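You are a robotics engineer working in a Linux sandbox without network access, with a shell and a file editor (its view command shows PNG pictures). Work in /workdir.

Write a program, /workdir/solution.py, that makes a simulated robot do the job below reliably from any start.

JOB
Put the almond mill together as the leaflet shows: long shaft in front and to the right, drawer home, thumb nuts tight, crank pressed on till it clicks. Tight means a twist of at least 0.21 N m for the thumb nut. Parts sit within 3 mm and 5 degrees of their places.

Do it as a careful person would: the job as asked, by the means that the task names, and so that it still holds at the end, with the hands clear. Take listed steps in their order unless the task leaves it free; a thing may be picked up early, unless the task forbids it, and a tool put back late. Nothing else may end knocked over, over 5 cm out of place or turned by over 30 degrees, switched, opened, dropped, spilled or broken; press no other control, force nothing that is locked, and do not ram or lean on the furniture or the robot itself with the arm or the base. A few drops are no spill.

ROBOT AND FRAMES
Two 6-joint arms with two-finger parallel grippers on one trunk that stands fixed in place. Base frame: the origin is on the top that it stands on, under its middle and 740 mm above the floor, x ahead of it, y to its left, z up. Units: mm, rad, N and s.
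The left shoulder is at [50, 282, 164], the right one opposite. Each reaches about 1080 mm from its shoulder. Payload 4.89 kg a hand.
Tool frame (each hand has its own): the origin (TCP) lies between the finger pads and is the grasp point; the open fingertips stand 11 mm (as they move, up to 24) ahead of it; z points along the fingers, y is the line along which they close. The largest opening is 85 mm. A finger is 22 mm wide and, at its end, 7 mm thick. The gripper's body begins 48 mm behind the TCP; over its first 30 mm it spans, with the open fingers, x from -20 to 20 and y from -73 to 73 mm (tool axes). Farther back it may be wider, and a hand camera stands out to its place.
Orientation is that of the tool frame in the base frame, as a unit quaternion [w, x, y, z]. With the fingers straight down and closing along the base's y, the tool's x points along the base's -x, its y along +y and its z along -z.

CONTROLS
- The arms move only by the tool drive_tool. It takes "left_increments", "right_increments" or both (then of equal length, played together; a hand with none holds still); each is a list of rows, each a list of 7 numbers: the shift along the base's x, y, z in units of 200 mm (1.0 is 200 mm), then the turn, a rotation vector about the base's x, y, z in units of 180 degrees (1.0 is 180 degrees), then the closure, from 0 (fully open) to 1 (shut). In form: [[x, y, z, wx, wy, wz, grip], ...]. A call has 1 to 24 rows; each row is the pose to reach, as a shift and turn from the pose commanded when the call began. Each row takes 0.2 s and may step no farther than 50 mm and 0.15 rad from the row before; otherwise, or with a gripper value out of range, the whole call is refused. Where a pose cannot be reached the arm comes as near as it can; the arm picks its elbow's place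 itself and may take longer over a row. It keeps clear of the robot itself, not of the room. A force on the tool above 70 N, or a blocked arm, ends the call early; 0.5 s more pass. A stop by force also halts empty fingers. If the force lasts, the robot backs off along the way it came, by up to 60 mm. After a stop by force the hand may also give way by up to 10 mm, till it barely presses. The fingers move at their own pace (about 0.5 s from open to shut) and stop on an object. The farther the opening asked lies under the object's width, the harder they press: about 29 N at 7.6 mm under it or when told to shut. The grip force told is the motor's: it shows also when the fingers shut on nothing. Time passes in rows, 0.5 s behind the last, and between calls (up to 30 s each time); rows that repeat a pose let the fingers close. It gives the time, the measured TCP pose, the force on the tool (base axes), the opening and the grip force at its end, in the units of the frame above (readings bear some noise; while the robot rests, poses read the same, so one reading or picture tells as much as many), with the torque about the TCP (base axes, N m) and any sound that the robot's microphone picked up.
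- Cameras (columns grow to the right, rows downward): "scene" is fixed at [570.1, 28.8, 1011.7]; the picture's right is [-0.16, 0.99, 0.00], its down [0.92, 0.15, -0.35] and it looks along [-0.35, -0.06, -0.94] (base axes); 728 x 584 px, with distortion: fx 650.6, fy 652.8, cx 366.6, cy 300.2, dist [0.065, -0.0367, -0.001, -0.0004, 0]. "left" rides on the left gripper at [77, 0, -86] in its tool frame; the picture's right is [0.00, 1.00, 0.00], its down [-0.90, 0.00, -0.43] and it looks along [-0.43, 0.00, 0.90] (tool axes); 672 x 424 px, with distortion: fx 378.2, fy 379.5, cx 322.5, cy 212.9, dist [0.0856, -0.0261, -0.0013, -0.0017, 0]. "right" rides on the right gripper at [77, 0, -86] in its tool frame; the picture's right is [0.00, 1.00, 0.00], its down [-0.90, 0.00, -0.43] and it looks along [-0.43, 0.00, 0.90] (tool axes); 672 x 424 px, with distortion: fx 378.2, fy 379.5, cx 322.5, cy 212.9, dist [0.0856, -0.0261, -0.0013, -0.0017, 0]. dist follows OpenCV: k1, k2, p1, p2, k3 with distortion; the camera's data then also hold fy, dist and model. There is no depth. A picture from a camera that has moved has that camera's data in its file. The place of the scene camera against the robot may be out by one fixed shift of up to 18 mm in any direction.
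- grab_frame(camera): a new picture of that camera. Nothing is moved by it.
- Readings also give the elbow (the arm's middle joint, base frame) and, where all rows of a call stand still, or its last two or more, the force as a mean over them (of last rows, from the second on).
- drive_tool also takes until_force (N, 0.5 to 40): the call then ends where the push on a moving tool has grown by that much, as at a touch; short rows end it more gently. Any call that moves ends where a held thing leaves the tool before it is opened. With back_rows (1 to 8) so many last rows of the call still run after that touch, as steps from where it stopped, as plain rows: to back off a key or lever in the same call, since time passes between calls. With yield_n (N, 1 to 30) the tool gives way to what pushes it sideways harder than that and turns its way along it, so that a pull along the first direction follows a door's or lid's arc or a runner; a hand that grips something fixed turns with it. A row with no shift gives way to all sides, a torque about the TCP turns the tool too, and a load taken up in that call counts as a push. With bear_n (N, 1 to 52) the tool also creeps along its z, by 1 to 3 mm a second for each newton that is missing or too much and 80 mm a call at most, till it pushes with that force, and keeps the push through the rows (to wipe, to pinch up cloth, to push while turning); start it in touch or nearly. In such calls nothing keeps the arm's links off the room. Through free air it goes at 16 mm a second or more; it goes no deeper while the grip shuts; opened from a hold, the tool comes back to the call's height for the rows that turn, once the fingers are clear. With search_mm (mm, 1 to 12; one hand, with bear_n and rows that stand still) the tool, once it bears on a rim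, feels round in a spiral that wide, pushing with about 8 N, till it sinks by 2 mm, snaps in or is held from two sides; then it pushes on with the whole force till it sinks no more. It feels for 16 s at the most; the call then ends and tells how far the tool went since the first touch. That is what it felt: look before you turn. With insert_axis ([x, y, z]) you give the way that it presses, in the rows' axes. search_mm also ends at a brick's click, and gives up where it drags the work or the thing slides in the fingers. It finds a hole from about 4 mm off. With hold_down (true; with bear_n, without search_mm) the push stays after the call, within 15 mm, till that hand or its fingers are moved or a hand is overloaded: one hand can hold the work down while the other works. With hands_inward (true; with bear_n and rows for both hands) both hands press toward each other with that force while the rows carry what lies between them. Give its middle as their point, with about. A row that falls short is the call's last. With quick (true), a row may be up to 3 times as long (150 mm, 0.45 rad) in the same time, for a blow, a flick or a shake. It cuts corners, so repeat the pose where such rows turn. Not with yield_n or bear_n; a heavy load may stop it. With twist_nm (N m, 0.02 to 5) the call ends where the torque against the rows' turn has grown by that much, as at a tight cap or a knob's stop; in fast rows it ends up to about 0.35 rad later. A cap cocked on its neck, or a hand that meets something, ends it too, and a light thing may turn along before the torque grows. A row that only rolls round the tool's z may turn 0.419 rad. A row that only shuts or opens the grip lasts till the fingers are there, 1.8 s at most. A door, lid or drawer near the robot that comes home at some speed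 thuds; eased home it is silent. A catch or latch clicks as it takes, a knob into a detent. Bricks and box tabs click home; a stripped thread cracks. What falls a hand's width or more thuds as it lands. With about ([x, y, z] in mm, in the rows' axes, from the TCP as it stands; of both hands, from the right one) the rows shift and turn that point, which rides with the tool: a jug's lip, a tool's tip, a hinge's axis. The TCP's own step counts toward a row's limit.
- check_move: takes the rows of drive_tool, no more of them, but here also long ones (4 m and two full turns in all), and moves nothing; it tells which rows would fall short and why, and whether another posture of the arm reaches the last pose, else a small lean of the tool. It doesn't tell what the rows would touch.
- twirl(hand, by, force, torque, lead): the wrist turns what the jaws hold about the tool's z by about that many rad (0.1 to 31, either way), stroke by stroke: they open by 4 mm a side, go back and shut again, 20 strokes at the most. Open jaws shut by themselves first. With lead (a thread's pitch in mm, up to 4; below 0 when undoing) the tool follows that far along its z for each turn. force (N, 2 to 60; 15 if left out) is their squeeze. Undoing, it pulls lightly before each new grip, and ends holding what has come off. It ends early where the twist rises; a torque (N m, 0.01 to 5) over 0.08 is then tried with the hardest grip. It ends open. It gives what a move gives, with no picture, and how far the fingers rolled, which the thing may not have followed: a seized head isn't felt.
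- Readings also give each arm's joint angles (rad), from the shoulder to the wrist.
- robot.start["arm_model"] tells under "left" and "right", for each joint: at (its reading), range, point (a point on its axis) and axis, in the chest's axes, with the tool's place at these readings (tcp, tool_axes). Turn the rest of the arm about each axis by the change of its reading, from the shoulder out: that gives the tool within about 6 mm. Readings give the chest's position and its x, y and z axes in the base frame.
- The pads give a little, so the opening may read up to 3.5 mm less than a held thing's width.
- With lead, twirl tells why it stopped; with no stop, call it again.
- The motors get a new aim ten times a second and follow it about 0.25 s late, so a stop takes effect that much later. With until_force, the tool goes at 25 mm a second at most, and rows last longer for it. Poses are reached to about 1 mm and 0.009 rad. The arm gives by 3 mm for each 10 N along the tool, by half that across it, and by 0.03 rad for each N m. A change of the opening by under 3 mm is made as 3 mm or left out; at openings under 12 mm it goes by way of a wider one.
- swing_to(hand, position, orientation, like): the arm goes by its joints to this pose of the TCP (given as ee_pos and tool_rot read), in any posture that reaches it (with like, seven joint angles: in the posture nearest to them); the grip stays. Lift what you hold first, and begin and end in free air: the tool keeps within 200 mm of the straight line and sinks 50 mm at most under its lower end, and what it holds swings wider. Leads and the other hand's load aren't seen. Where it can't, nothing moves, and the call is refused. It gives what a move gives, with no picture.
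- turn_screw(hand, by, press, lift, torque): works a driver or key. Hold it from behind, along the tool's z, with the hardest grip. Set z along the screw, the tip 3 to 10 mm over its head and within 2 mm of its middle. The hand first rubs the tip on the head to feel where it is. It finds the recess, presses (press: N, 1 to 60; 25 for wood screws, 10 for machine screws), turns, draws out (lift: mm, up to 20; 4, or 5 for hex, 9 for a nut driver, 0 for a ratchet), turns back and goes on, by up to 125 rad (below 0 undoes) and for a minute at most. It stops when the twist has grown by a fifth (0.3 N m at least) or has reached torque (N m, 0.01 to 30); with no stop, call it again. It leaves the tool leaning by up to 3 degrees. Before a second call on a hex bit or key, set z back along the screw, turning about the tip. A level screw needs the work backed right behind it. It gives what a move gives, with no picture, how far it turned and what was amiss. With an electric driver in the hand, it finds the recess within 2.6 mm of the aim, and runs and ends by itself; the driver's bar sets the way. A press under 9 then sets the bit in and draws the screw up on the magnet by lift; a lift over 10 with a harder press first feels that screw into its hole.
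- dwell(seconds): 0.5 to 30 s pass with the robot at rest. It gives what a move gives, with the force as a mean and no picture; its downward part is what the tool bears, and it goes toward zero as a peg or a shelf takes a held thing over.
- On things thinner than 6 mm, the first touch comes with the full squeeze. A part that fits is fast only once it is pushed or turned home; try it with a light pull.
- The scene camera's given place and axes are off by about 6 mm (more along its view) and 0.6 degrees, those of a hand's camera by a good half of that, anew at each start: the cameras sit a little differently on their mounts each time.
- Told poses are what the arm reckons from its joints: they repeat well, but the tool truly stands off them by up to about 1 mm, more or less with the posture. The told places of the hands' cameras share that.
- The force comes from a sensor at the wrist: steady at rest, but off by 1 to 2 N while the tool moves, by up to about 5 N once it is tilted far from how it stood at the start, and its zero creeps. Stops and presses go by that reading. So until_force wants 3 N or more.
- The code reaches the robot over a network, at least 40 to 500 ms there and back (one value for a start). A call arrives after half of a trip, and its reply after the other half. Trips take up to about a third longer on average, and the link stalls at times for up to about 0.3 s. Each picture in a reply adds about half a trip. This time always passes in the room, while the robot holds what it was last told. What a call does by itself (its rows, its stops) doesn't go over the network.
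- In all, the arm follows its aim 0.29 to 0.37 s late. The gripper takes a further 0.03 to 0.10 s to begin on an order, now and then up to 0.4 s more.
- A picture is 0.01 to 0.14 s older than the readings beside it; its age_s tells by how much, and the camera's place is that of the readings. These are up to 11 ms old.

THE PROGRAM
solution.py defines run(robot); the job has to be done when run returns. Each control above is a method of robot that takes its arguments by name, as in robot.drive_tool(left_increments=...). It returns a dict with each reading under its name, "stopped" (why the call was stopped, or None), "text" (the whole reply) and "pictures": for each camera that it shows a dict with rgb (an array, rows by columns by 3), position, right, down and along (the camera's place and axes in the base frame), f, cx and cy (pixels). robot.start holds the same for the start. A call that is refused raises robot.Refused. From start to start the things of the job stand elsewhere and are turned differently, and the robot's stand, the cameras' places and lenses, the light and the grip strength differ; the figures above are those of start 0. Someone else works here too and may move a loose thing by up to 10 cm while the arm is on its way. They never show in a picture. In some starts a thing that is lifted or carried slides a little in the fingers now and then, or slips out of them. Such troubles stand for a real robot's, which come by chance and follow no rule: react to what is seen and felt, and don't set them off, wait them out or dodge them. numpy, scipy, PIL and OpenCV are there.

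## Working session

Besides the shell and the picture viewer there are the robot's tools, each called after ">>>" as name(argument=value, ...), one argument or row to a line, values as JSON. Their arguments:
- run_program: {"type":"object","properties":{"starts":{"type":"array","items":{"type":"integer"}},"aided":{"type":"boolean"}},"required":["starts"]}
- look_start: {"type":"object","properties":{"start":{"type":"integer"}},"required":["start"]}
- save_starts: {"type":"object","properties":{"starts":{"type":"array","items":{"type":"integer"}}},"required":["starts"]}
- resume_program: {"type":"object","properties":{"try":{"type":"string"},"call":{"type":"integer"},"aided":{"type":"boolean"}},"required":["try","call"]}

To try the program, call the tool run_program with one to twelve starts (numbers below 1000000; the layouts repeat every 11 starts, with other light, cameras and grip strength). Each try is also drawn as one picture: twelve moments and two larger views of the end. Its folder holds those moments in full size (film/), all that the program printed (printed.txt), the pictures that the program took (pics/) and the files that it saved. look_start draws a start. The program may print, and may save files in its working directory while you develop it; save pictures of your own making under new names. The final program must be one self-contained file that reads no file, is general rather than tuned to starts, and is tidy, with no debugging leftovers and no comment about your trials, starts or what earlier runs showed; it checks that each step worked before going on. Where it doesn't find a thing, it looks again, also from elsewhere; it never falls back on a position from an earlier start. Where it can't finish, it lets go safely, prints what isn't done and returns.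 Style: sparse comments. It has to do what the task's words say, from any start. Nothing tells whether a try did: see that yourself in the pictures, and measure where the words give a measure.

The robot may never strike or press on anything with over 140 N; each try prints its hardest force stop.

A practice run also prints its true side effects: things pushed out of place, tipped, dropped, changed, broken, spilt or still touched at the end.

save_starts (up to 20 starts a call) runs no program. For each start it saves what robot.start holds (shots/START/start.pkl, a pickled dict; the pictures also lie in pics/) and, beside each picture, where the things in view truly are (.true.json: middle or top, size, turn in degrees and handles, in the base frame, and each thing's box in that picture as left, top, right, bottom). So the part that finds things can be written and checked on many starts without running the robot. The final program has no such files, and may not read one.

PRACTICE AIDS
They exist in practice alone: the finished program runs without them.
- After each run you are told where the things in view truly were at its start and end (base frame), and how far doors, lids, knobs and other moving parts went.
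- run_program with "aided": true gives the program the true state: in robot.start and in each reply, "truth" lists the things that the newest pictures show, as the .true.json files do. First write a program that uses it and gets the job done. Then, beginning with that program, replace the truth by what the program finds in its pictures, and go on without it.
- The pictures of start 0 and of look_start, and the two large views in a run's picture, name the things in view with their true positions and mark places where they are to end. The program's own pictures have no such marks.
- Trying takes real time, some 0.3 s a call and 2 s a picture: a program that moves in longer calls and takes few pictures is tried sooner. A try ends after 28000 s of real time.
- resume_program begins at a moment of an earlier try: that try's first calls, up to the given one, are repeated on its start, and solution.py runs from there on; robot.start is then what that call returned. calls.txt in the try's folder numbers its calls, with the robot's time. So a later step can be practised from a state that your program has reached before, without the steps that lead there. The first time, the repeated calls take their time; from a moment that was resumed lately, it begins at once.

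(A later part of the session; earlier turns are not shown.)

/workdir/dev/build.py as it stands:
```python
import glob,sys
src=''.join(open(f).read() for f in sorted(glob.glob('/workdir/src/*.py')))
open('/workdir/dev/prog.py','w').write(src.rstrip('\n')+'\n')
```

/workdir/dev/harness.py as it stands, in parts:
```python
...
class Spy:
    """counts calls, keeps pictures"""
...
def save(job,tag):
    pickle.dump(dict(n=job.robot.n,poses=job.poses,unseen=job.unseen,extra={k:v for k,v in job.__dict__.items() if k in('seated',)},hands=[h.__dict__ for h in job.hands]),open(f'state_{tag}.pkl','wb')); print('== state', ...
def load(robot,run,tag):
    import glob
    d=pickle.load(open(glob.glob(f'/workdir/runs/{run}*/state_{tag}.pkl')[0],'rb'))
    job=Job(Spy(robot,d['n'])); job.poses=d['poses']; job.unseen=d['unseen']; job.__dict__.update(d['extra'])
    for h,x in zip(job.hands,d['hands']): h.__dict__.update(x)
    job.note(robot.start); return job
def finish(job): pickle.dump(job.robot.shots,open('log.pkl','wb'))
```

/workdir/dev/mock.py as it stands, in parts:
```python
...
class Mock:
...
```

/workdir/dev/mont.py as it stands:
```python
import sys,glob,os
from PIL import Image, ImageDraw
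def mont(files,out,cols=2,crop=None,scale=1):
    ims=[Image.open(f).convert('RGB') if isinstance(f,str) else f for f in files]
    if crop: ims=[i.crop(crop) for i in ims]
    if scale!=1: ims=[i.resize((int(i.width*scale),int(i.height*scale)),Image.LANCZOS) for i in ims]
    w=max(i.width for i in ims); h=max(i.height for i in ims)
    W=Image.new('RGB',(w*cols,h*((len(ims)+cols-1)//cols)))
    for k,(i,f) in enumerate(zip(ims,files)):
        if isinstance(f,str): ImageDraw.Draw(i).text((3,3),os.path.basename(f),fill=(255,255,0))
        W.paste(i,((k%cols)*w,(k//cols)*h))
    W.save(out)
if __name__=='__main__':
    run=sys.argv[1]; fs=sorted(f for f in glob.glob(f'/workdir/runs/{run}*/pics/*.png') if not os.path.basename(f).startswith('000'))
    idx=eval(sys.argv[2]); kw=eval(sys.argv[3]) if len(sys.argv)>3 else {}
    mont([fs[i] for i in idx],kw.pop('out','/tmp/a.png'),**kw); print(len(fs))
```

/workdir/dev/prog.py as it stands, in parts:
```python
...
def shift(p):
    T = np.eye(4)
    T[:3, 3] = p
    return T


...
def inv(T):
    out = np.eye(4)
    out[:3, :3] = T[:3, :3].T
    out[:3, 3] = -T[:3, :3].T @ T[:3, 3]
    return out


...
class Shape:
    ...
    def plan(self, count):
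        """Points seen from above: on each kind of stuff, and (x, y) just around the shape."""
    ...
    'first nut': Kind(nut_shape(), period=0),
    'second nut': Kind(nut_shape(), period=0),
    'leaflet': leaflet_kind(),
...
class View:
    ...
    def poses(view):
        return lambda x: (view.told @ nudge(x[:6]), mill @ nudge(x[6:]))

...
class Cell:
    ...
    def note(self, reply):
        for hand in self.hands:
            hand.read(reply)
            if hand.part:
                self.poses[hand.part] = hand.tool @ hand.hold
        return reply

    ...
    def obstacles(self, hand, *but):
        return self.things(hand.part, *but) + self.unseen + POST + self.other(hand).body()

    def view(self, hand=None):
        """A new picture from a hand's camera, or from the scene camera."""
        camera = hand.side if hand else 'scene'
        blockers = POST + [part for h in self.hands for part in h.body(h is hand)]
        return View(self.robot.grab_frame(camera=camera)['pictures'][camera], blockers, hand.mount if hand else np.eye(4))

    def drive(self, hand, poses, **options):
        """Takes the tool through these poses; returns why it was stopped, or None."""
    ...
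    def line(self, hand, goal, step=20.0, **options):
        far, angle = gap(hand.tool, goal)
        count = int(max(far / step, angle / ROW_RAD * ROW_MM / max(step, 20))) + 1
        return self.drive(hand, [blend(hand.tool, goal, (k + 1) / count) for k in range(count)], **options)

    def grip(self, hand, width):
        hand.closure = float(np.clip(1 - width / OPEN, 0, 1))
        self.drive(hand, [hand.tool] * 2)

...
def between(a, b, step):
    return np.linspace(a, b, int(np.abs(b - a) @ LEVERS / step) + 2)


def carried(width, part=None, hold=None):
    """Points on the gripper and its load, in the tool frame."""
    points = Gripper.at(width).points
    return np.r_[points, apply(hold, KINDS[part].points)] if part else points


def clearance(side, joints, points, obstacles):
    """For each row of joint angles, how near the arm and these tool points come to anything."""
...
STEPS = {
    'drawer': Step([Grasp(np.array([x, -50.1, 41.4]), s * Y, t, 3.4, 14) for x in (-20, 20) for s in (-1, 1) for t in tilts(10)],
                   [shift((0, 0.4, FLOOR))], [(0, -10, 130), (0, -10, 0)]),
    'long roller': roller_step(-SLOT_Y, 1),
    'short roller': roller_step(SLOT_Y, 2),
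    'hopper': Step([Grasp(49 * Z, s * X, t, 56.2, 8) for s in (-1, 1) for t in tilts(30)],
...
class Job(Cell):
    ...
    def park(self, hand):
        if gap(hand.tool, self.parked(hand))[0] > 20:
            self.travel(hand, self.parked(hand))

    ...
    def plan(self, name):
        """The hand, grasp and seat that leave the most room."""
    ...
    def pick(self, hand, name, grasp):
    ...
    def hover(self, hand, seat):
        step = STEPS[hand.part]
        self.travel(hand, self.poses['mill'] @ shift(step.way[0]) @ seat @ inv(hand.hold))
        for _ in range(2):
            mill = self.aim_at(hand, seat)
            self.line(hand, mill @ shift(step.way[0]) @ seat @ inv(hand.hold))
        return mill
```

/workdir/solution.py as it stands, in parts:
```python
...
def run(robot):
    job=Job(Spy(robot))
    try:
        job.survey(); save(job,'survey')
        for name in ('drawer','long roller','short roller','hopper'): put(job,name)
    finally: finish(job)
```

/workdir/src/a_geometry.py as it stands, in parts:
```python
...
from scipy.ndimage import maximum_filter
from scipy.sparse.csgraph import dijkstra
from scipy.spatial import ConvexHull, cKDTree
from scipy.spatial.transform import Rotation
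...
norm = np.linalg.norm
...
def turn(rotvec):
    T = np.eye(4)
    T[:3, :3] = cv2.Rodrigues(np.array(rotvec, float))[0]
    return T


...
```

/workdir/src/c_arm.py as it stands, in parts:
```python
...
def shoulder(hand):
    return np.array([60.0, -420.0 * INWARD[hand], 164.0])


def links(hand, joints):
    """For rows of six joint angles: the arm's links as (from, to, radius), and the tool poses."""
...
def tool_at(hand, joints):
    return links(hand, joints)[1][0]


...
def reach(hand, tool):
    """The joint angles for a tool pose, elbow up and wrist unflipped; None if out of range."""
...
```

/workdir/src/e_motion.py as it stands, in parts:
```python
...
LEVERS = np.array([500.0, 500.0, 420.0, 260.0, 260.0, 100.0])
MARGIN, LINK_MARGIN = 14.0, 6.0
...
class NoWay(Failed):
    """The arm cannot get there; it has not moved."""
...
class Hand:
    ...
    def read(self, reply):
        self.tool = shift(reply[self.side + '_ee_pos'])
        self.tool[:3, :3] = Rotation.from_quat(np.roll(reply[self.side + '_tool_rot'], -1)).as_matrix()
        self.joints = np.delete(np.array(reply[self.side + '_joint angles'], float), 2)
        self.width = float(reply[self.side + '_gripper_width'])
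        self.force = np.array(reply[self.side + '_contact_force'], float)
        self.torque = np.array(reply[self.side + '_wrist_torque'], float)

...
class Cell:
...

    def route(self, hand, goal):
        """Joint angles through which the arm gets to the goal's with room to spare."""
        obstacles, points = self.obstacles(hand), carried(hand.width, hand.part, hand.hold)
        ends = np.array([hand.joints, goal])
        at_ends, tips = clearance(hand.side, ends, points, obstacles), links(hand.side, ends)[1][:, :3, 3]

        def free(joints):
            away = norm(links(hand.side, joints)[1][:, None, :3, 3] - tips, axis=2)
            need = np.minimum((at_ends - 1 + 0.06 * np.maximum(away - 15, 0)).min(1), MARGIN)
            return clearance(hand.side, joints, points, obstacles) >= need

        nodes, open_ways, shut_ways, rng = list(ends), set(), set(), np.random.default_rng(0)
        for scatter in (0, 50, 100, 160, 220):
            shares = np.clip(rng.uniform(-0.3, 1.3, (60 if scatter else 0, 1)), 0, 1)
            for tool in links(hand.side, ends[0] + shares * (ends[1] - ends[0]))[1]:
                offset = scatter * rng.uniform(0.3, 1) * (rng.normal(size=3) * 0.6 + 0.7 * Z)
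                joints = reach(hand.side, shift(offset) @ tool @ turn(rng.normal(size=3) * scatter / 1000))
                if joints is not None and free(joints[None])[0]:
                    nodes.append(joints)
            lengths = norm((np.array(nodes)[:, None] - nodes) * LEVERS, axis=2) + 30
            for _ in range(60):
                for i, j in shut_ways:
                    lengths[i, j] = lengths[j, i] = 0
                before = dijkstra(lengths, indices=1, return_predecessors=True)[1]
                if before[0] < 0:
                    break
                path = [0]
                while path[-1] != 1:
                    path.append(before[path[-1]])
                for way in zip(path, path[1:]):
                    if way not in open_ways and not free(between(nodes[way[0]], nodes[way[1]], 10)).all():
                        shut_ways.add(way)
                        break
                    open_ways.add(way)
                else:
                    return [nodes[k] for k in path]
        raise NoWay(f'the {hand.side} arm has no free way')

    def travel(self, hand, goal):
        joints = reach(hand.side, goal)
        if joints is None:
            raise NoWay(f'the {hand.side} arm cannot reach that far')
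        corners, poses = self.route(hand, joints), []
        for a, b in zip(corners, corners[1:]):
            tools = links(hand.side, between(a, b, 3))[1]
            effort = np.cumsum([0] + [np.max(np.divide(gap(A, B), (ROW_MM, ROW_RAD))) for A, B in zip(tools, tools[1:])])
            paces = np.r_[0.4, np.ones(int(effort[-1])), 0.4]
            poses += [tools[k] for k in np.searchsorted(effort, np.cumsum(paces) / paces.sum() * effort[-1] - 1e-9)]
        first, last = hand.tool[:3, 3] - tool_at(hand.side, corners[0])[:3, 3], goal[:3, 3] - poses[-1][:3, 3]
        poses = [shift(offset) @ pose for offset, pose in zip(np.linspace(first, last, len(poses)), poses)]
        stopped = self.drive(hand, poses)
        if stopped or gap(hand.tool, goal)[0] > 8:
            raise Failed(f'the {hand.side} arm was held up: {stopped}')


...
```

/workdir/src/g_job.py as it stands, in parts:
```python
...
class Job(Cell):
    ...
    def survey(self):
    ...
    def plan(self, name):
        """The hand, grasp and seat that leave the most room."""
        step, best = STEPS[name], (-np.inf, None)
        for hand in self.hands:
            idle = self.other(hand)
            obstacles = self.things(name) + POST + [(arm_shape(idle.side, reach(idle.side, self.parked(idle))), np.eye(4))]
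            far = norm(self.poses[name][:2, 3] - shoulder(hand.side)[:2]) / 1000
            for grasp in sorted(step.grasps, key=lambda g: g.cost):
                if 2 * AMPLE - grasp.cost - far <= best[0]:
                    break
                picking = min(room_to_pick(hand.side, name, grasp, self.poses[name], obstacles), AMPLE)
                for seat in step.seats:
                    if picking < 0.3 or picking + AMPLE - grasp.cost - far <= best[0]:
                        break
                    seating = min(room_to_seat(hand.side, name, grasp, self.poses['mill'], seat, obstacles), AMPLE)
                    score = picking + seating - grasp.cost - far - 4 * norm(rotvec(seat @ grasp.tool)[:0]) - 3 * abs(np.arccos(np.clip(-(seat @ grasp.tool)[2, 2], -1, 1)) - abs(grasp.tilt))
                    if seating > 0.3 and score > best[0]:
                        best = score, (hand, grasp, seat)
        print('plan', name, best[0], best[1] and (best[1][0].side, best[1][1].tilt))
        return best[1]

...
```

```bash
cd /workdir; cat > /tmp/r.py <<'E'
import sys; sys.path.insert(0,'/workdir/dev')
from mock import *
import harness,prog,time
class M2(Mock): pass
d=pickle.load(open('/workdir/runs/011_start8/state_survey.pkl','rb'))
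m=Mock(8); j=Job(m); j.poses=d['poses']; j.unseen=[]
j.park(j.hands[0]); j.park(j.hands[1])
hand,grasp,seat=j.plan('drawer'); j.view=lambda h=None:None; prog.fit=lambda s,g,*a:(g,1)
j.pick(hand,'drawer',grasp)
goal=j.poses['mill']@shift(STEPS['drawer'].way[0])@seat@inv(hand.hold); q=reach(hand.side,goal)
print(hand.joints,q)
pts=carried(hand.width,hand.part,hand.hold)
Q=between(hand.joints,q,20)
for i,o in enumerate(j.obstacles(hand)): print(i,clearance(hand.side,Q,pts,[o]).round())
up=np.array([reach(hand.side,shift(z*Z)@hand.tool) for z in range(0,200,10)]); print(clearance(hand.side,up,pts,j.obstacles(hand)).round())
E
OMP_NUM_THREADS=1 python3 /tmp/r.py
```

```text
plan drawer 7.523141791961666 ('right', np.float64(0.17453292519943295))
close look drawer [0. 0. 0.] 0.0 1
at [0. 0. 0.] [0. 0. 0.]
width 3.0 [0. 0. 0.]
lifted 3.0 [0. 0. 0.]
[ 1.32  0.34  1.87  2.05  1.64 -0.4 ] [ 1.07 -0.05  2.    1.8   1.65 -0.49]
0 [21. 25. 26. 21. 15.  9.  3. -2. -5. -6. -6. -3. -2. -5.  1. -1.  1. -4. -4. -3.  1.  6.  9. 13.]
1 [25. 31. 37. 42. 48. 54. 59. 65. 70. 75. 80. 85. 90. 95. 98. 98. 97. 97. 97. 97. 97. 96. 91. 85.]
2 [25. 31. 37. 42. 48. 54. 59. 65. 70. 75. 80. 85. 90. 95. 98. 98. 97. 97. 97. 97. 97. 96. 91. 85.]
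3 [25. 31. 37. 42. 48. 54. 59. 65. 70. 75. 80. 85. 90. 95. 98. 98. 97. 97. 97. 97. 97. 96. 91. 85.]
4 [25. 31. 37. 42. 48. 54. 59. 65. 70. 75. 80. 85. 90. 95. 98. 98. 97. 97. 97. 97. 97. 96. 91. 85.]
5 [25. 31. 37. 42. 48. 54. 59. 65. 70. 75. 80. 85. 90. 95. 98. 98. 97. 97. 97. 97. 97. 96. 91. 85.]
6 [25. 31. 37. 42. 48. 54. 59. 65. 70. 75. 80. 85. 90. 95. 98. 98. 97. 97. 97. 97. 97. 96. 91. 85.]
7 [25. 31. 37. 42. 48. 54. 59. 65. 70. 75. 80. 85. 90. 95. 98. 98. 97. 97. 97. 97. 97. 96. 91. 85.]
8 [25. 31. 37. 42. 48. 54. 59. 65. 70. 75. 80. 85. 90. 95. 98. 98. 97. 97. 97. 97. 97. 96. 91. 85.]
9 [25. 31. 37. 42. 48. 54. 59. 65. 70. 75. 80. 85. 90. 95. 98. 98. 97. 97. 97. 97. 97. 96. 91. 85.]
10 [25. 31. 37. 42. 46. 44. 45. 43. 41. 41. 47. 45. 90. 95. 98. 98. 97. 97. 97. 97. 97. 96. 91. 85.]
11 [25. 31. 37. 41. 45. 48. 52. 56. 60. 64. 68. 73. 77. 81. 85. 89. 93. 97. 97. 97. 97. 96. 91. 85.]
12 [25. 31. 37. 42. 48. 54. 59. 65. 70. 75. 80. 85. 90. 95. 98. 98. 97. 97. 97. 97. 97. 96. 91. 85.]
13 [19. 24. 29. 35. 41. 47. 54. 61. 70. 75. 80. 85. 90. 95. 98. 98. 97. 97. 97. 97. 97. 96. 91. 85.]
14 [25. 31. 37. 42. 48. 54. 59. 65. 70. 75. 80. 85. 90. 95. 98. 98. 97. 97. 97. 97. 97. 96. 91. 85.]
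[19. 19. 21. 22. 24. 26. 28. 29. 29. 29. 29. 31. 35. 42. 44. 44. 44. 44. 45. 45.]
```

```bash
cd /workdir; python3 - <<'E'
p='src/e_motion.py'; s=open(p).read()
old=s[s.index("    def route(self"):s.index("    def travel(")]
new='''    def route(self, hand, goal):
        """Joint angles through which the arm gets to the goal's with room to spare: two trees grow till they meet."""
        obstacles, points = self.obstacles(hand), carried(hand.width, hand.part, hand.hold)
        ends = np.array([hand.joints, goal])
        at_ends, end_tools = clearance(hand.side, ends, points, obstacles), links(hand.side, ends)[1]

        def free(joints):
            away = norm(links(hand.side, joints)[1][:, None, :3, 3] - end_tools[:, :3, 3], axis=2)
            need = np.minimum((at_ends - 1 + 0.05 * np.maximum(away - 25, 0)).min(1), MARGIN)
            return clearance(hand.side, joints, points, obstacles) >= need

        def targets():
            yield goal
            for height, tool in product(range(30, 240, 30), end_tools):
                yield reach(hand.side, shift(height * Z) @ tool)
            rng = np.random.default_rng(0)
            for scatter in np.linspace(60, 300, 250):
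                tool = tool_at(hand.side, ends[0] + np.clip(rng.uniform(-0.3, 1.3), 0, 1) * (goal - ends[0]))
                offset = scatter * rng.uniform(0.2, 1) * (0.6 * rng.normal(size=3) + 0.5 * Z)
                yield reach(hand.side, shift(offset) @ tool @ turn(rng.normal(size=3) * scatter / 1000))

        def grow(paths, target):
            path = min(paths, key=lambda p: norm((p[-1] - target) * LEVERS))
            way = between(path[-1], target, 12)
            blocked = np.flatnonzero(~free(way))
            if not len(blocked):
                paths.append(path + [target])
                return paths[-1]
            if blocked[0] > 3:
                paths.append(path + [way[blocked[0] - 3]])
            return None

        trees = [[[end]] for end in ends]
        for target in targets():
            there, back = (grow(tree, target) for tree in trees) if target is not None else (None, None)
            if there and back:
                path, corners = there + back[-2::-1], [ends[0]]
                while len(path) > 1:
                    k = next(k for k in range(len(path) - 1, 0, -1) if k == 1 or free(between(path[0], path[k], 12)).all())
                    path = path[k:]
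                    corners.append(path[0])
                return corners
        raise NoWay(f'the {hand.side} arm has no free way')

'''
s=s.replace(old,new)
open(p,'w').write(s)
p='src/a_geometry.py'; s=open(p).read()
s=s.replace("from scipy.sparse.csgraph import dijkstra\n","")
open(p,'w').write(s)
p='src/g_job.py'; s=open(p).read()
s=s.replace("far = norm(self.poses[name][:2, 3] - shoulder(hand.side)[:2]) / 1000","far = norm(self.poses[name][:2, 3] - shoulder(hand.side)[:2]) / 150")
open(p,'w').write(s)
E
python3 dev/build.py; cat >> /tmp/r.py <<'E'
t=time.time(); print(np.array([tool_at(hand.side,c)[:3,3] for c in j.route(hand,q)]),time.time()-t)
E
OMP_NUM_THREADS=1 python3 /tmp/r.py | tail -7
python3 - <<'E'
p='/workdir/solution.py'; s=open(p).read()
s=s.replace("job=Job(Spy(robot))","job=load(robot,'011_start8','survey')").replace("        job.survey(); save(job,'survey')\n","")
open(p,'w').write(s)
E
```

```text
13 [19. 24. 29. 35. 41. 47. 54. 61. 70. 75. 80. 85. 90. 95. 98. 98. 97. 97. 97. 97. 97. 96. 91. 85.]
14 [25. 31. 37. 42. 48. 54. 59. 65. 70. 75. 80. 85. 90. 95. 98. 98. 97. 97. 97. 97. 97. 96. 91. 85.]
[19. 19. 21. 22. 24. 26. 28. 29. 29. 29. 29. 31. 35. 42. 44. 44. 44. 44. 45. 45.]
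[[ 72.97 110.41  76.66]
 [ 72.97 110.41 196.66]
 [154.85  -8.35 249.67]
 [154.85  -8.35 189.67]] 1.554323673248291
```

>>> resume_program(
  try="011_start8",
  call=25,
)

```text
start 8: the program ran to its end; ended at 228 s after 83 calls; force stops 0; side effects: none; picture: runs/012_start8/film.png
truly, at the start (base frame, mm): flour drawer middle [110.0, 135.0, 21.0], turned -79.0 degrees; short shaft roller middle [332.0, -192.0, 30.0], turned -2.0 degrees; long shaft roller middle [247.0, -210.0, 30.0], turned 13.0 degrees; mill hopper middle [274.0, 242.0, 28.0], turned 84.0 degrees; hopper lid middle [100.0, 297.0, 17.0], turned 31.0 degrees; thumb nut middle [147.0, -224.0, 9.0], turned -22.0 degrees; thumb nut middle [103.0, -103.0, 9.0], turned 102.0 degrees; mill crank middle [140.0, -305.0, 9.0], turned -26.0 degrees; leaflet middle [515.0, 70.0, 133.0], turned -91.0 degrees; roller rest middle [290.0, -189.0, 7.0], turned -93.0 degrees
truly, at the end (base frame, mm): flour drawer middle [205.0, 9.0, 29.0], turned -90.0 degrees; short shaft roller middle [237.0, 10.0, 98.0], turned -1.0 degrees; long shaft roller middle [192.0, -13.0, 98.0], turned 1.0 degrees; mill hopper middle [215.0, 10.0, 153.0], turned -90.0 degrees; hopper lid middle [100.0, 297.0, 17.0], turned 31.0 degrees; thumb nut middle [147.0, -224.0, 9.0], turned -22.0 degrees; thumb nut middle [103.0, -103.0, 9.0], turned 102.0 degrees; mill crank middle [140.0, -305.0, 9.0], turned -26.0 degrees; roller rest middle [290.0, -189.0, 7.0], turned -93.0 degrees; leaflet middle [515.0, 70.0, 133.0], turned -91.0 degrees; gun barrel middle [280.0, -580.0, 45.0], turned -90.0 degrees; round nozzle middle [175.0, -524.0, 22.0], turned -90.0 degrees; nozzle block middle [175.0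, -560.0, 11.0], turned -90.0 degrees; star nozzle middle [175.0, -596.0, 22.0], turned -90.0 degrees
se look long roller [-0.34  0.52 -0.07] 0.24454540666651323 0.8149735711328805
at [-0.75  0.38 -0.12] [-0.5  0.4  0.5]
width 50.0 [-1.1 -0.4  3.4]
lifted 50.0 [-0.5  0.2 -2.9]
held [ 0.37 -1.26  0.16] [ 0.04 -0.   -0.22] 0.75
mill [-0.78 -0.99  0.31] [-0.05 -0.03  0.1 ] 0.81
held [ 0.05 -0.37  0.31] [-0.04  0.   -0.06] 0.74
mill [-0.99 -1.07  0.19] [-0.05 -0.02  0.07] 0.8
hover [ 0.37  0.25 47.97] F [-0.1 -0.7 -2.7] w 50.0
down [0.46 0.3  4.07] F [-0.6 -0.1 -3.1] w 50.0
  [62] drive_tool stopped: stopped in row 8 (right hand): the force on the tool changed by as much as was asked; the commanded pose now lies on the row's line, as far along as the tool got
seat [ 0.09  0.49 -0.13] F [-0.   0.3 -1.8] w 50.0
open [-0.01  0.49 -0.03] F [-0.2 -0.1  0.2] w 55.5
== state long_roller call 66
plan short roller 4.940319381656127 ('right', np.float64(0.0))
close look short roller [ 1.41  1.87 -0.01] 0.1948255958306926 0.8151618688567925
at [0.37 0.25 0.03] [ 0.5  0.3 -0.3]
width 50.0 [0.5 0.9 0. ]
lifted 50.0 [-0.2  0.  -2.9]
held [ 0.13 -1.27  0.55] [ 0.21 -0.01 -0.17] 0.84
mill [-1.16 -0.85  0.39] [-0.06 -0.02  0.05] 0.79
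held [-0.39  0.06 -0.15] [ 0.09 -0.01  0.03] 0.83
mill [-0.72 -0.8   0.43] [-0.05 -0.02  0.04] 0.8
hover [-0.68 -0.26 48.92] F [ 0.2 -0.1 -2.7] w 50.0
down [-0.09  0.07  4.02] F [-0.1  0.  -2.4] w 50.0
  [83] drive_tool stopped: stopped in row 8 (right hand): the force on the tool changed by as much as was asked; the commanded pose now lies on the row's line, as far along as the tool got
seat [ 0.06  0.11 -0.07] F [-0.  -0.3 -2.3] w 50.0
open [ 0.06  0.17 -0.07] F [-0.5  0.1  0.3] w 55.5
== state short_roller call 87
plan hopper 8.140019478592823 ('left', np.float64(0.0))
close look hopper [ 0.74 -0.54  0.25] 0.034564125267039725 0.831434175256357
at [-0.09 -0.2  -0.02] [ 0.  -0.1 -0.2]
width 56.0 [-0.5 -0.1  0. ]
lifted 56.0 [-0.3 -0.1 -2.2]
held [-0.42  0.41 -0.63] [-0.02 -0.42 -0.21] 0.78
mill [-1.08 -0.06  0.24] [-0.    0.01  0.06] 0.72
held [-0.25 -0.17  0.17] [-0.11 -0.02 -0.07] 0.78
mill [-1.03  0.1   0.21] [ 0.01 -0.    0.09] 0.74
hover [-0.62 -0.6  34.21] F [ 0.2 -0.  -2.3] w 56.0
down [-0.    0.07  3.31] F [ 0.8 -0.  -2.3] w 56.0
  [104] drive_tool stopped: stopped in row 7 (left hand): the force on the tool changed by as much as was asked; the commanded pose now lies on the row's line, as far along as the tool got
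seat [-0.42  0.37  1.21] F [ 0.4 -0.2 -2.3] w 56.0
open [0.3  0.19 1.21] F [ 0.1 -0.4  0. ] w 70.5
== state hopper call 108
```

```bash
cd /workdir; head -24 runs/012_start8/printed.txt; cat runs/012_start8/calls.txt | sed -n '1,5p;55,70p'; ls runs/012_start8/pics | grep png | tr '\n' ' '
```

```text
plan drawer 4.352507574553308 ('right', np.float64(0.17453292519943295))
close look drawer [ 0.78 -0.39  0.53] 1.3596319598112336 0.7894572460278891
at [-0.16 -0.88 -0.34] [ 0.3 -0.4  0.1]
width 4.0 [ 0.3 -0.7 -0.1]
lifted 4.0 [ 0.3 -0.1 -1.6]
held [-0.12  0.06  0.8 ] [0.13 0.35 0.06] 0.69
mill [ 0.74 -0.96  0.04] [ 0.01 -0.05 -0.02] 0.81
held [ 0.1  -0.16  0.  ] [ 0.04  0.02 -0.03] 0.67
mill [ 0.75 -1.17  0.09] [ 0.05 -0.07 -0.02] 0.8
hover [  0.76 -10.11 129.57] F [ 0.3 -0.  -1.2] w 4.0
down [  0.05 -10.06   3.1 ] F [-0.  -0.2 -0.7] w 4.0
  [41] drive_tool stopped: stopped in row 6 (right hand): the force on the tool changed by as much as was asked; the commanded pose now lies on the row's line, as far along as the tool got
floor [ 0.12 -9.04  0.41] F [0.2 0.4 0.3] w 4.0
eased [ 0.22 -8.94  0.91] F [-0.1  0.3 -1. ] w 4.0
  [43] drive_tool stopped: stopped in row 13 (right hand): the force on the tool changed by as much as was asked; the commanded pose now lies on the row's line, as far along as the tool got
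home [ 0.5  -0.57  0.54] F [-0.3 -1.2 -1.2] w 4.0
open [-0.12 -0.44  0.65] F [-0.  -0.1 -0.5] w 18.0
== state drawer call 47
plan long roller 5.314511643283347 ('right', np.float64(0.0))
close look long roller [-0.34  0.52 -0.07] 0.24454540666651323 0.8149735711328805
at [-0.75  0.38 -0.12] [-0.5  0.4  0.5]
width 50.0 [-1.1 -0.4  3.4]
lifted 50.0 [-0.5  0.2 -2.9]
held [ 0.37 -1.26  0.16] [ 0.04 -0.   -0.22] 0.75
1 3.1 s drive_tool
2 5.8 s drive_tool
3 6.0 s grab_frame
4 6.4 s grab_frame
5 8.4 s drive_tool
55 124.0 s drive_tool
56 124.2 s grab_frame
57 125.5 s drive_tool
58 125.7 s grab_frame
59 127.0 s drive_tool
60 132.2 s drive_tool
61 132.4 s grab_frame
62 135.1 s drive_tool
63 135.3 s grab_frame
64 136.8 s drive_tool
65 139.1 s drive_tool
66 139.3 s grab_frame
67 147.2 s drive_tool
68 153.4 s drive_tool
69 155.2 s drive_tool
70 155.4 s grab_frame
034_right.png 039_right.png 047_right.png 049_right.png 054_right.png 059_right.png 062_right.png 067_right.png 075_right.png 077_right.png 081_right.png 083_right.png 086_right.png 093_right.png 101_right.png 103_right.png 107_right.png 109_right.png 112_right.png 117_left.png 126_left.png 128_left.png 131_left.png 133_left.png 137_left.png 
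```

View /workdir/runs/012_start8/film.png

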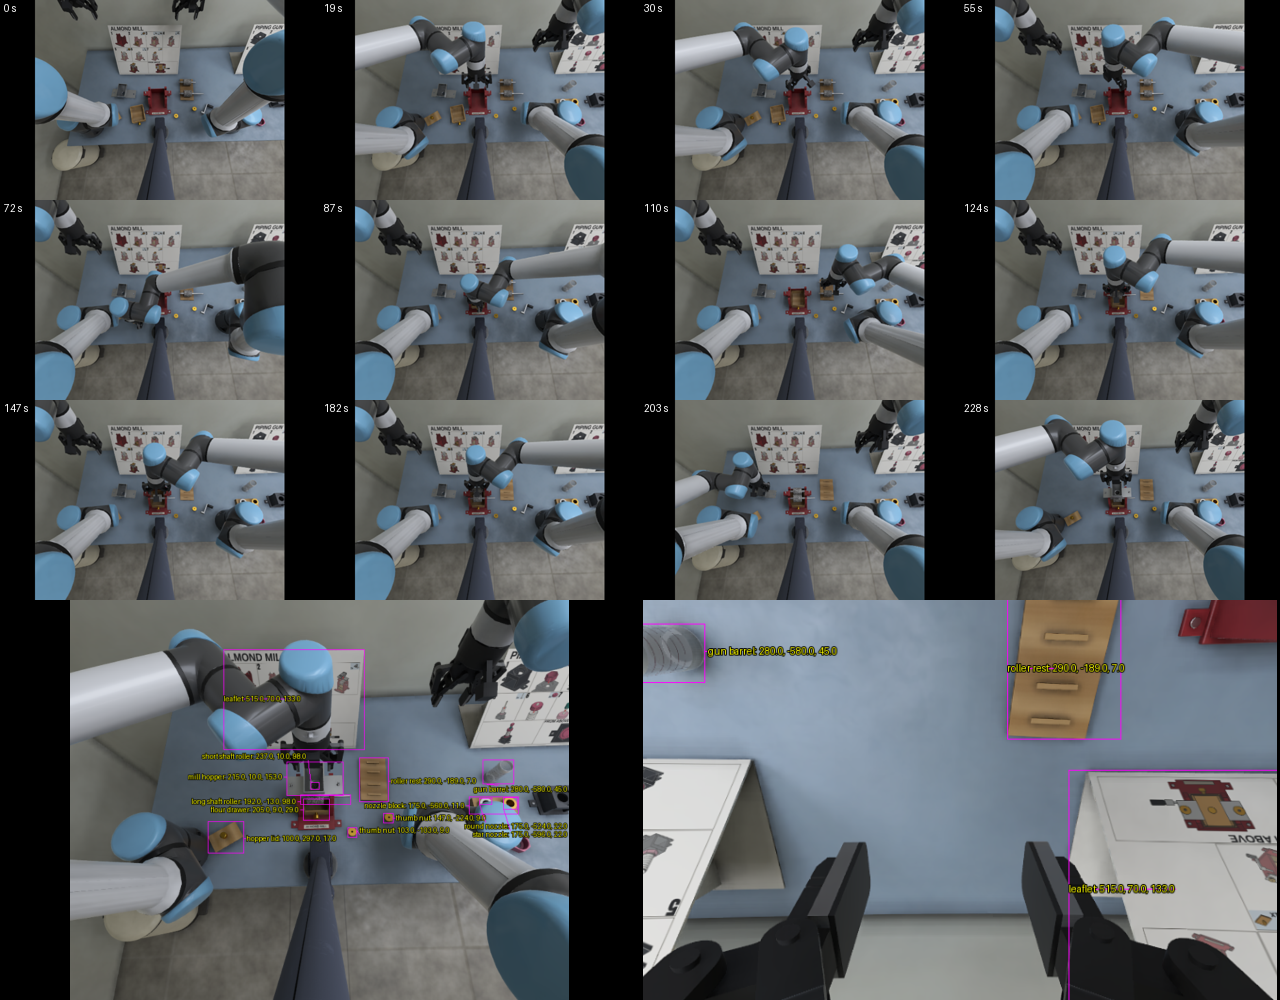

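```bash
cd /workdir; cp solution.py dev/exp1.py; cat > solution.py <<'E'
import sys; sys.path.insert(0,'/workdir/dev')
from harness import *
def run(robot):
    job=load(robot,'012_start8','hopper')
    try:
        name='second nut'
        hand,grasp,seat=job.plan(name); step=STEPS[name]
        job.pick(hand,name,grasp)
        mill=job.hover(hand,seat)
        at=lambda o: mill@shift(o)@seat@inv(hand.hold)
        def rep(t): print(t,(inv(mill@seat)@hand.tool@hand.hold)[:3,3],'F',mill[:3,:3].T@hand.force,'T',hand.torque,'w',hand.width,'roll',hand.joints[5])
        job.line(hand,at(22*Z),2,until_force=6); rep('down'); job.view(hand)
        job.line(hand,at(0*Z),1,until_force=4); rep('touch'); job.view(hand)
        job.seated=dict(mill=mill,seat=seat)
        save(job,'touch')
        for k in range(2):
            r=job.note(job.robot.twirl(hand=hand.side,by=6.28,lead=1.0,torque=0.3)); print(r['text']); rep('twirl'); job.view(hand)
    finally: finish(job)
E
```

```text
(no output)
```

>>> resume_program(
  try="012_start8",
  call=108,
)

```text
start 8: the program ran to its end; ended at 317 s after 20 calls; force stops 0; side effects: none; picture: runs/013_start8/film.png
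truly, at the start (base frame, mm): flour drawer middle [110.0, 135.0, 21.0], turned -79.0 degrees; short shaft roller middle [332.0, -192.0, 30.0], turned -2.0 degrees; long shaft roller middle [247.0, -210.0, 30.0], turned 13.0 degrees; mill hopper middle [274.0, 242.0, 28.0], turned 84.0 degrees; hopper lid middle [100.0, 297.0, 17.0], turned 31.0 degrees; thumb nut middle [147.0, -224.0, 9.0], turned -22.0 degrees; thumb nut middle [103.0, -103.0, 9.0], turned 102.0 degrees; mill crank middle [140.0, -305.0, 9.0], turned -26.0 degrees; leaflet middle [515.0, 70.0, 133.0], turned -91.0 degrees; roller rest middle [290.0, -189.0, 7.0], turned -93.0 degrees
truly, at the end (base frame, mm): flour drawer middle [205.0, 9.0, 29.0], turned -90.0 degrees; short shaft roller middle [237.0, 10.0, 98.0], turned -1.0 degrees; long shaft roller middle [192.0, -13.0, 98.0], turned 1.0 degrees; mill hopper middle [215.0, 10.0, 153.0], turned -90.0 degrees; hopper lid middle [100.0, 297.0, 17.0], turned 31.0 degrees; thumb nut middle [147.0, -224.0, 9.0], turned -22.0 degrees; thumb nut middle [215.0, -58.0, 142.0], turned 45.0 degrees; mill crank middle [140.0, -305.0, 9.0], turned -26.0 degrees; roller rest middle [290.0, -189.0, 7.0], turned -93.0 degrees; leaflet middle [515.0, 70.0, 133.0], turned -91.0 degrees; gun barrel middle [280.0, -580.0, 45.0], turned -90.0 degrees; round nozzle middle [175.0, -524.0, 22.0], turned -90.0 degrees; nozzle block middle [175.0, -560.0, 11.0], turned -90.0 degrees; star nozzle middle [175.0, -596.0, 22.0], turned -90.0 degrees
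.2 [ 0.  -0.2 -0.9]
held [-1.73 -0.48  0.14] [ 0.05 -0.75  0.  ] 0.8
mill [-0.94 -0.94  1.04] [ 0.07  0.02 -0.01] 0.69
held [0.52 0.59 0.22] [-0.13  0.84 -0.  ] 0.77
mill [-0.69 -1.19  0.45] [0.04 0.03 0.03] 0.68
down [-0.67 -0.25 21.94] F [ 0.5 -0.6 -0.4] T [ 0.07 -0.09  0.  ] w 27.2 roll -1.101
  [123] drive_tool stopped: stopped in row 17 (left hand): the force on the tool changed by as much as was asked; the commanded pose now lies on the row's line, as far along as the tool got
touch [ 0.67 -0.24  7.06] F [ 5.2 -0.4 -2.8] T [-0.01 -0.13  0.  ] w 27.2 roll -1.115
== state touch call 124
time_s: 287.8
left_ee_pos: [215.1, -58.1, 171.5]
left_tool_rot: [0.001, 0.866, 0.5, -0.004]
left_contact_force: [0.0, -0.1, -0.4]
left_mean force: [0.0, -0.23, -0.13]
left_wrist_torque: [0.0, 0.01, 0.0]
left_gripper_width: 41.2
left_finger_force: 0.1
left_joint angles: [0.983, 0.075, 0.0, 1.957, 2.035, 1.562, -1.112]
left_elbow: [72.1, 389.1, 587.9]
right_ee_pos: [330.4, -309.9, 329.6]
right_tool_rot: [0.001, 0.001, 1.0, 0.001]
right_contact_force: [0.1, 0.1, 0.1]
right_mean force: [0.26, 0.22, -0.13]
right_wrist_torque: [-0.01, 0.06, 0.0]
right_gripper_width: 55.5
right_finger_force: 0.0
right_joint angles: [-0.091, -0.571, 0.0, 2.014, 1.445, 1.569, -0.089]
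right_elbow: [-168.0, -392.0, 522.0]
chest position: [-0.0, 0.1, 164.2]
chest axes: [[1.0, 0.0, 0.0], [0.0, 1.0, 0.0], [0.0, 0.0, 1.0]]
head pan, tilt: [-0.028, 1.215]
fingers rolled: 6.283
strokes: 4
twirl [0.27 0.57 9.05] F [ 0.1 -0.  -0.4] T [0.   0.01 0.  ] w 41.2 roll -1.112
time_s: 317.1
left_ee_pos: [214.9, -58.6, 170.6]
left_tool_rot: [-0.002, 0.866, 0.501, -0.006]
left_contact_force: [-0.1, -0.1, 0.1]
left_mean force: [-0.21, 0.02, -0.3]
left_wrist_torque: [0.01, 0.0, -0.01]
left_gripper_width: 41.2
left_finger_force: 0.0
left_joint angles: [0.983, 0.08, 0.0, 1.951, 2.026, 1.559, -1.112]
left_elbow: [73.0, 388.1, 587.9]
right_ee_pos: [330.4, -309.9, 329.6]
right_tool_rot: [0.001, 0.001, 1.0, 0.001]
right_contact_force: [0.4, 0.1, -0.3]
right_mean force: [0.2, 0.29, -0.2]
right_wrist_torque: [-0.01, 0.1, 0.01]
right_gripper_width: 55.5
right_finger_force: 0.1
right_joint angles: [-0.091, -0.571, 0.0, 2.014, 1.445, 1.569, -0.089]
right_elbow: [-168.0, -392.0, 522.0]
chest position: [-0.0, 0.1, 164.2]
chest axes: [[1.0, 0.0, 0.0], [0.0, 1.0, 0.0], [0.0, 0.0, 1.0]]
head pan, tilt: [-0.028, 1.215]
fingers rolled: 6.283
strokes: 4
twirl [0.4  0.01 8.15] F [ 0.1 -0.1  0.1] T [ 0.01  0.   -0.01] w 41.2 roll -1.112
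```

```bash
cd /workdir; head -8 runs/013_start8/printed.txt; python3 dev/mont.py 013 '[0,2,3,4,5,6]' "dict(cols=3)"; cat > solution.py <<'E'
import sys; sys.path.insert(0,'/workdir/dev')
from harness import *
def run(robot):
    job=load(robot,'013_start8','touch'); job.robot.n=128
    try:
        hand=job.hands[0]; mill,seat=job.seated['mill'],job.seated['seat']
        def rep(t): print(t,(inv(mill@seat)@hand.tool@hand.hold)[:3,3],'F',mill[:3,:3].T@hand.force,'T',hand.torque,'w',hand.width,'roll',hand.joints[5])
        for k in range(4):
            r=job.note(job.robot.twirl(hand=hand.side,by=12.56,lead=1.0,torque=0.3)); print(r['text'].split('head pan')[1], r['time_s'], [k for k in r if not k.startswith(('left','right'))]); rep('twirl'); job.view(hand)
            if r['stopped']: break
    finally: finish(job)
E
```

```text
plan second nut 6.487634305095284 ('left', 0)
close look second nut [-1.45 -0.63  0.53] 0.021282361654153557 0.8378378378378378
at [0.42 0.64 0.4 ] [-0.6 -0.3 -0.4]
width 27.2 [-0.5 -0.6  0. ]
lifted 27.2 [ 0.  -0.2 -0.9]
held [-1.73 -0.48  0.14] [ 0.05 -0.75  0.  ] 0.8
mill [-0.94 -0.94  1.04] [ 0.07  0.02 -0.01] 0.69
held [0.52 0.59 0.22] [-0.13  0.84 -0.  ] 0.77
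8
```

View /tmp/a.png

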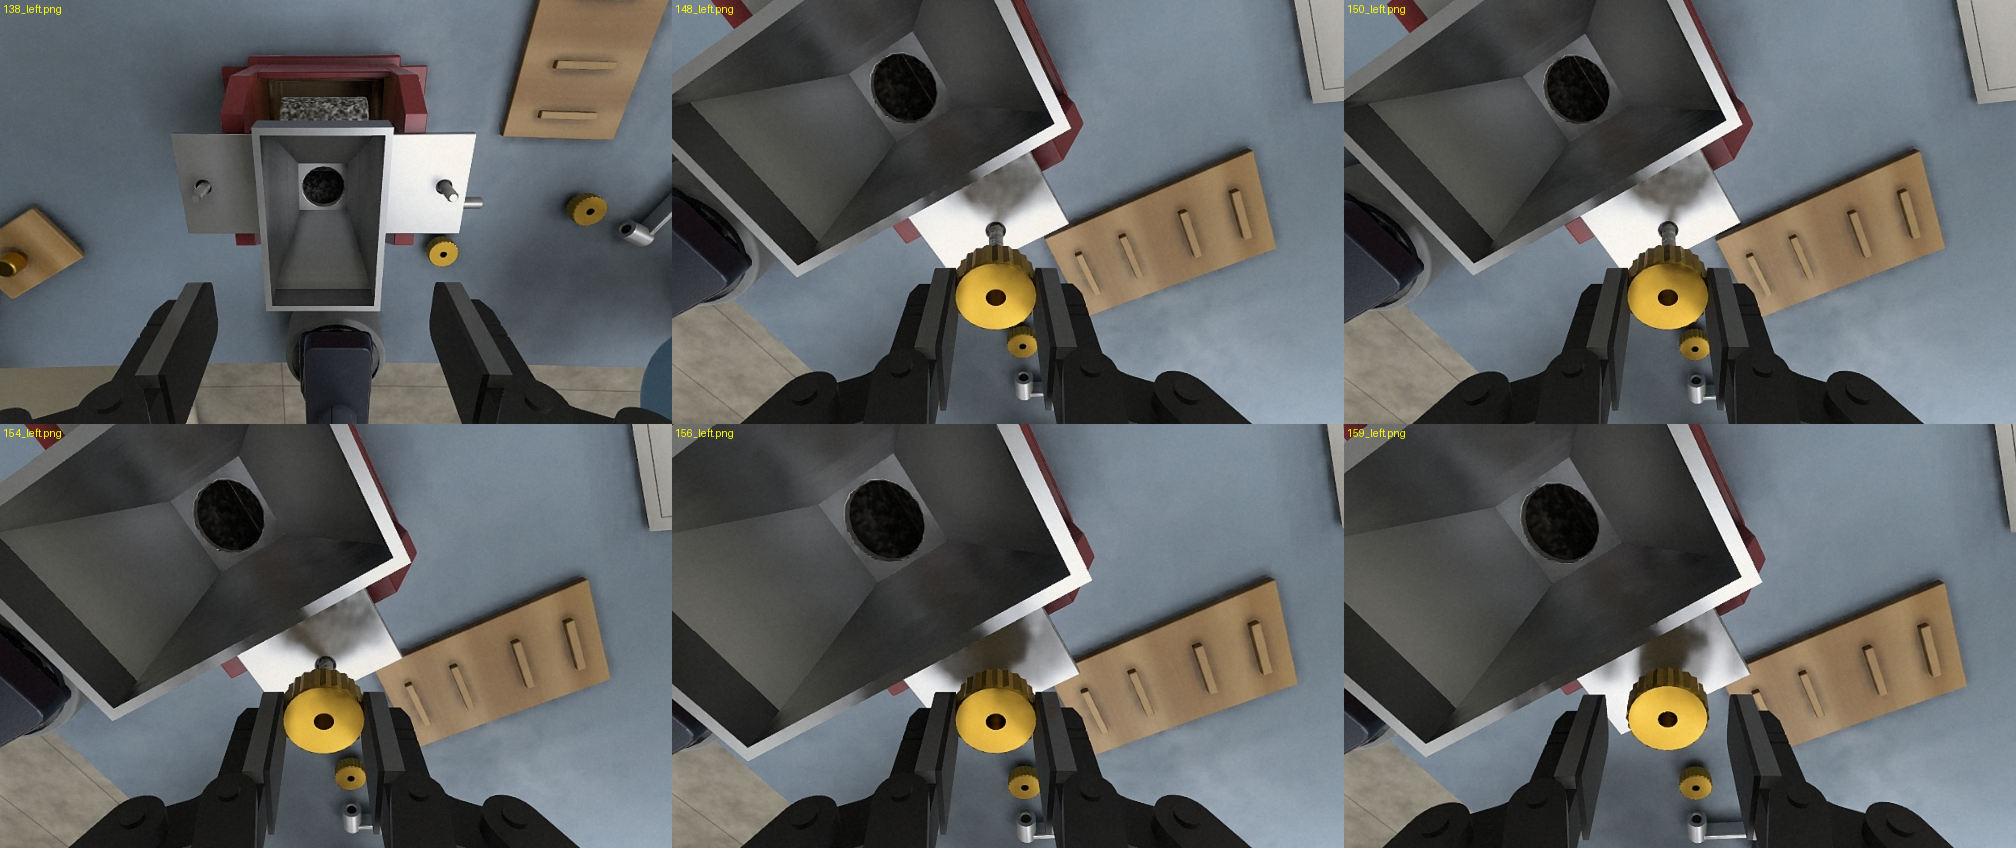

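>>> resume_program(
  try="013_start8",
  call=128,
)

```text
start 8: the program ran to its end; ended at 447 s after 6 calls; force stops 0; side effects: none; picture: runs/014_start8/film.png
truly, at the start (base frame, mm): flour drawer middle [110.0, 135.0, 21.0], turned -79.0 degrees; short shaft roller middle [332.0, -192.0, 30.0], turned -2.0 degrees; long shaft roller middle [247.0, -210.0, 30.0], turned 13.0 degrees; mill hopper middle [274.0, 242.0, 28.0], turned 84.0 degrees; hopper lid middle [100.0, 297.0, 17.0], turned 31.0 degrees; thumb nut middle [147.0, -224.0, 9.0], turned -22.0 degrees; thumb nut middle [103.0, -103.0, 9.0], turned 102.0 degrees; mill crank middle [140.0, -305.0, 9.0], turned -26.0 degrees; leaflet middle [515.0, 70.0, 133.0], turned -91.0 degrees; roller rest middle [290.0, -189.0, 7.0], turned -93.0 degrees
truly, at the end (base frame, mm): flour drawer middle [205.0, 9.0, 29.0], turned -90.0 degrees; short shaft roller middle [237.0, 10.0, 98.0], turned -1.0 degrees; long shaft roller middle [192.0, -13.0, 98.0], turned 1.0 degrees; mill hopper middle [215.0, 10.0, 153.0], turned -90.0 degrees; hopper lid middle [100.0, 297.0, 17.0], turned 31.0 degrees; thumb nut middle [147.0, -224.0, 9.0], turned -22.0 degrees; thumb nut middle [215.0, -58.0, 137.0], turned -81.0 degrees; mill crank middle [140.0, -305.0, 9.0], turned -26.0 degrees; roller rest middle [290.0, -189.0, 7.0], turned -93.0 degrees; leaflet middle [515.0, 70.0, 133.0], turned -91.0 degrees; gun barrel middle [280.0, -580.0, 45.0], turned -90.0 degrees; round nozzle middle [175.0, -524.0, 22.0], turned -90.0 degrees; nozzle block middle [175.0, -560.0, 11.0], turned -90.0 degrees; star nozzle middle [175.0, -596.0, 22.0], turned -90.0 degrees
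, tilt: [-0.028, 1.215]
fingers rolled: 12.566
strokes: 6 369.2 ['stopped', 'text', 'time_s', 'chest position', 'chest axes', 'head pan, tilt', 'fingers rolled', 'strokes', 'pictures']
twirl [0.13 0.45 5.95] F [ 0.3 -0.6 -0.7] T [ 0.04 -0.1  -0.01] w 41.2 roll -1.101
, tilt: [-0.028, 1.215]
fingers rolled: 12.566
strokes: 6 421.9 ['stopped', 'text', 'time_s', 'chest position', 'chest axes', 'head pan, tilt', 'fingers rolled', 'strokes', 'pictures']
twirl [0.36 0.37 3.65] F [-0.2 -0.6  0.3] T [-0.03 -0.09  0.  ] w 41.2 roll -1.091
  [133] twirl stopped: the twist at the wrist rose to the torque asked for
, tilt: [-0.028, 1.215]
fingers rolled: 1.955
strokes: 4
stopped: the twist at the wrist rose to the torque asked for 446.2 ['stopped', 'text', 'time_s', 'chest position', 'chest axes', 'head pan, tilt', 'fingers rolled', 'strokes', 'pictures']
twirl [0.92 1.54 3.24] F [ 0.3 -0.4 -0.2] T [ 0.04 -0.05  0.  ] w 41.2 roll -0.182
```

```bash
cd /workdir; cat > solution.py <<'E'
import sys; sys.path.insert(0,'/workdir/dev')
from harness import *
def run(robot):
    job=load(robot,'013_start8','touch'); job.robot.n=134
    try:
        hand=job.hands[0]; mill,seat=job.seated['mill'],job.seated['seat']; hand.part=None
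        def rep(t): print(t,'F',mill[:3,:3].T@hand.force,'T',hand.torque,'w',hand.width,'roll',hand.joints[5],job.reply['text'].split('1.215]')[-1][:200].replace('\n',' '))
        hand.closure=0.5
        job.line(hand,hand.tool@turn(-1.0*Z)); job.grip(hand,0); rep('shut')
        T=hand.tool
        for k in range(1,22):
            job.drive(hand,[hand.tool@turn((0.03 if k<12 else 0.1)*Z)]*2); rep(k)
        job.grip(hand,41); job.view(hand)
        job.line(hand,hand.tool@turn(-1.5*Z))
        for tq in (0.8,1.2,1.6):
            r=job.note(job.robot.twirl(hand=hand.side,by=3.0,lead=1.0,torque=tq)); print(tq,r['text'].split('1.215]')[1])
    finally: finish(job)
E
```

```text
(no output)
```

>>> resume_program(
  try="014_start8",
  call=134,
)

```text
start 8: the program ran to its end; ended at 542 s after 30 calls; force stops 0; side effects: none; picture: runs/015_start8/film.png
truly, at the start (base frame, mm): flour drawer middle [110.0, 135.0, 21.0], turned -79.0 degrees; short shaft roller middle [332.0, -192.0, 30.0], turned -2.0 degrees; long shaft roller middle [247.0, -210.0, 30.0], turned 13.0 degrees; mill hopper middle [274.0, 242.0, 28.0], turned 84.0 degrees; hopper lid middle [100.0, 297.0, 17.0], turned 31.0 degrees; thumb nut middle [147.0, -224.0, 9.0], turned -22.0 degrees; thumb nut middle [103.0, -103.0, 9.0], turned 102.0 degrees; mill crank middle [140.0, -305.0, 9.0], turned -26.0 degrees; leaflet middle [515.0, 70.0, 133.0], turned -91.0 degrees; roller rest middle [290.0, -189.0, 7.0], turned -93.0 degrees
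truly, at the end (base frame, mm): flour drawer middle [205.0, 9.0, 29.0], turned -90.0 degrees; short shaft roller middle [237.0, 10.0, 98.0], turned -1.0 degrees; long shaft roller middle [192.0, -13.0, 98.0], turned 1.0 degrees; mill hopper middle [215.0, 10.0, 153.0], turned -90.0 degrees; hopper lid middle [100.0, 297.0, 17.0], turned 31.0 degrees; thumb nut middle [147.0, -224.0, 9.0], turned -22.0 degrees; thumb nut middle [215.0, -58.0, 137.0], turned -87.0 degrees; mill crank middle [140.0, -305.0, 9.0], turned -26.0 degrees; roller rest middle [290.0, -189.0, 7.0], turned -93.0 degrees; leaflet middle [515.0, 70.0, 133.0], turned -91.0 degrees; gun barrel middle [280.0, -580.0, 45.0], turned -90.0 degrees; round nozzle middle [175.0, -524.0, 22.0], turned -90.0 degrees; nozzle block middle [175.0, -560.0, 11.0], turned -90.0 degrees; star nozzle middle [175.0, -596.0, 22.0], turned -90.0 degrees
shut F [-0.7  0.6  0.1] T [ 0.24 -0.11  0.04] w 27.2 roll 0.819 
1 F [ 0.7 -0.9 -0.1] T [ 0.06 -0.08  0.43] w 27.5 roll 0.803 
2 F [0.1 0.3 1.3] T [0.04 0.02 0.33] w 27.5 roll 0.771 
3 F [ 0.1  0.2 -0. ] T [-0.01  0.    0.32] w 27.5 roll 0.742 
4 F [ 0.4 -0.2  0.5] T [ 0.08 -0.03  0.29] w 27.5 roll 0.71 
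5 F [ 0.   0.1 -0.2] T [-0.05  0.02  0.28] w 27.5 roll 0.679 
6 F [ 0.1 -0.1  1.5] T [ 0.07 -0.01  0.23] w 28.0 roll 0.649 
7 F [ 0.8  0.1 -0.3] T [ 0.03 -0.02  0.2 ] w 28.0 roll 0.621 
8 F [-0.2  0.2  1.1] T [-0.01  0.02  0.23] w 28.0 roll 0.585 
9 F [-0.  -0.3  0.1] T [-0.07  0.    0.19] w 28.0 roll 0.555 
10 F [ 0.5 -0.4  0.6] T [ 0.12 -0.04  0.16] w 28.0 roll 0.522 
11 F [-0.1 -0.6  0.4] T [ 0.   -0.04  0.15] w 28.0 roll 0.494 
12 F [ 0.4 -0.9  0.6] T [-0.01 -0.05 -0.04] w 27.5 roll 0.387 
13 F [ 0.7 -0.  -0.2] T [-0.02 -0.08  0.24] w 27.2 roll 0.295 
14 F [ 1.1 -0.3  0. ] T [ 0.02 -0.04  0.35] w 27.5 roll 0.201 
15 F [-0.3 -0.7  1.2] T [ 0.   -0.05  0.27] w 28.0 roll 0.098 
16 F [-0.3 -1.  -0.1] T [ 0.   -0.03  0.15] w 28.0 roll -0.01 
17 F [-0.4 -0.8  1.4] T [ 0.02 -0.06  0.1 ] w 27.5 roll -0.112 
18 F [-0.2 -0.2  1. ] T [-0.01  0.    0.13] w 27.2 roll -0.211 
19 F [-0.2  0.   1.2] T [0.   0.12 0.41] w 27.2 roll -0.304 
20 F [ 0.7 -0.6  0.1] T [-0.01 -0.12  0.31] w 27.5 roll -0.405 
21 F [ 0.4  0.3 -0. ] T [0.06 0.05 0.23] w 28.0 roll -0.506 
0.8 
fingers rolled: 3.002
strokes: 2
1.2 
fingers rolled: 3.002
strokes: 3
1.6 
fingers rolled: 3.002
strokes: 3
```

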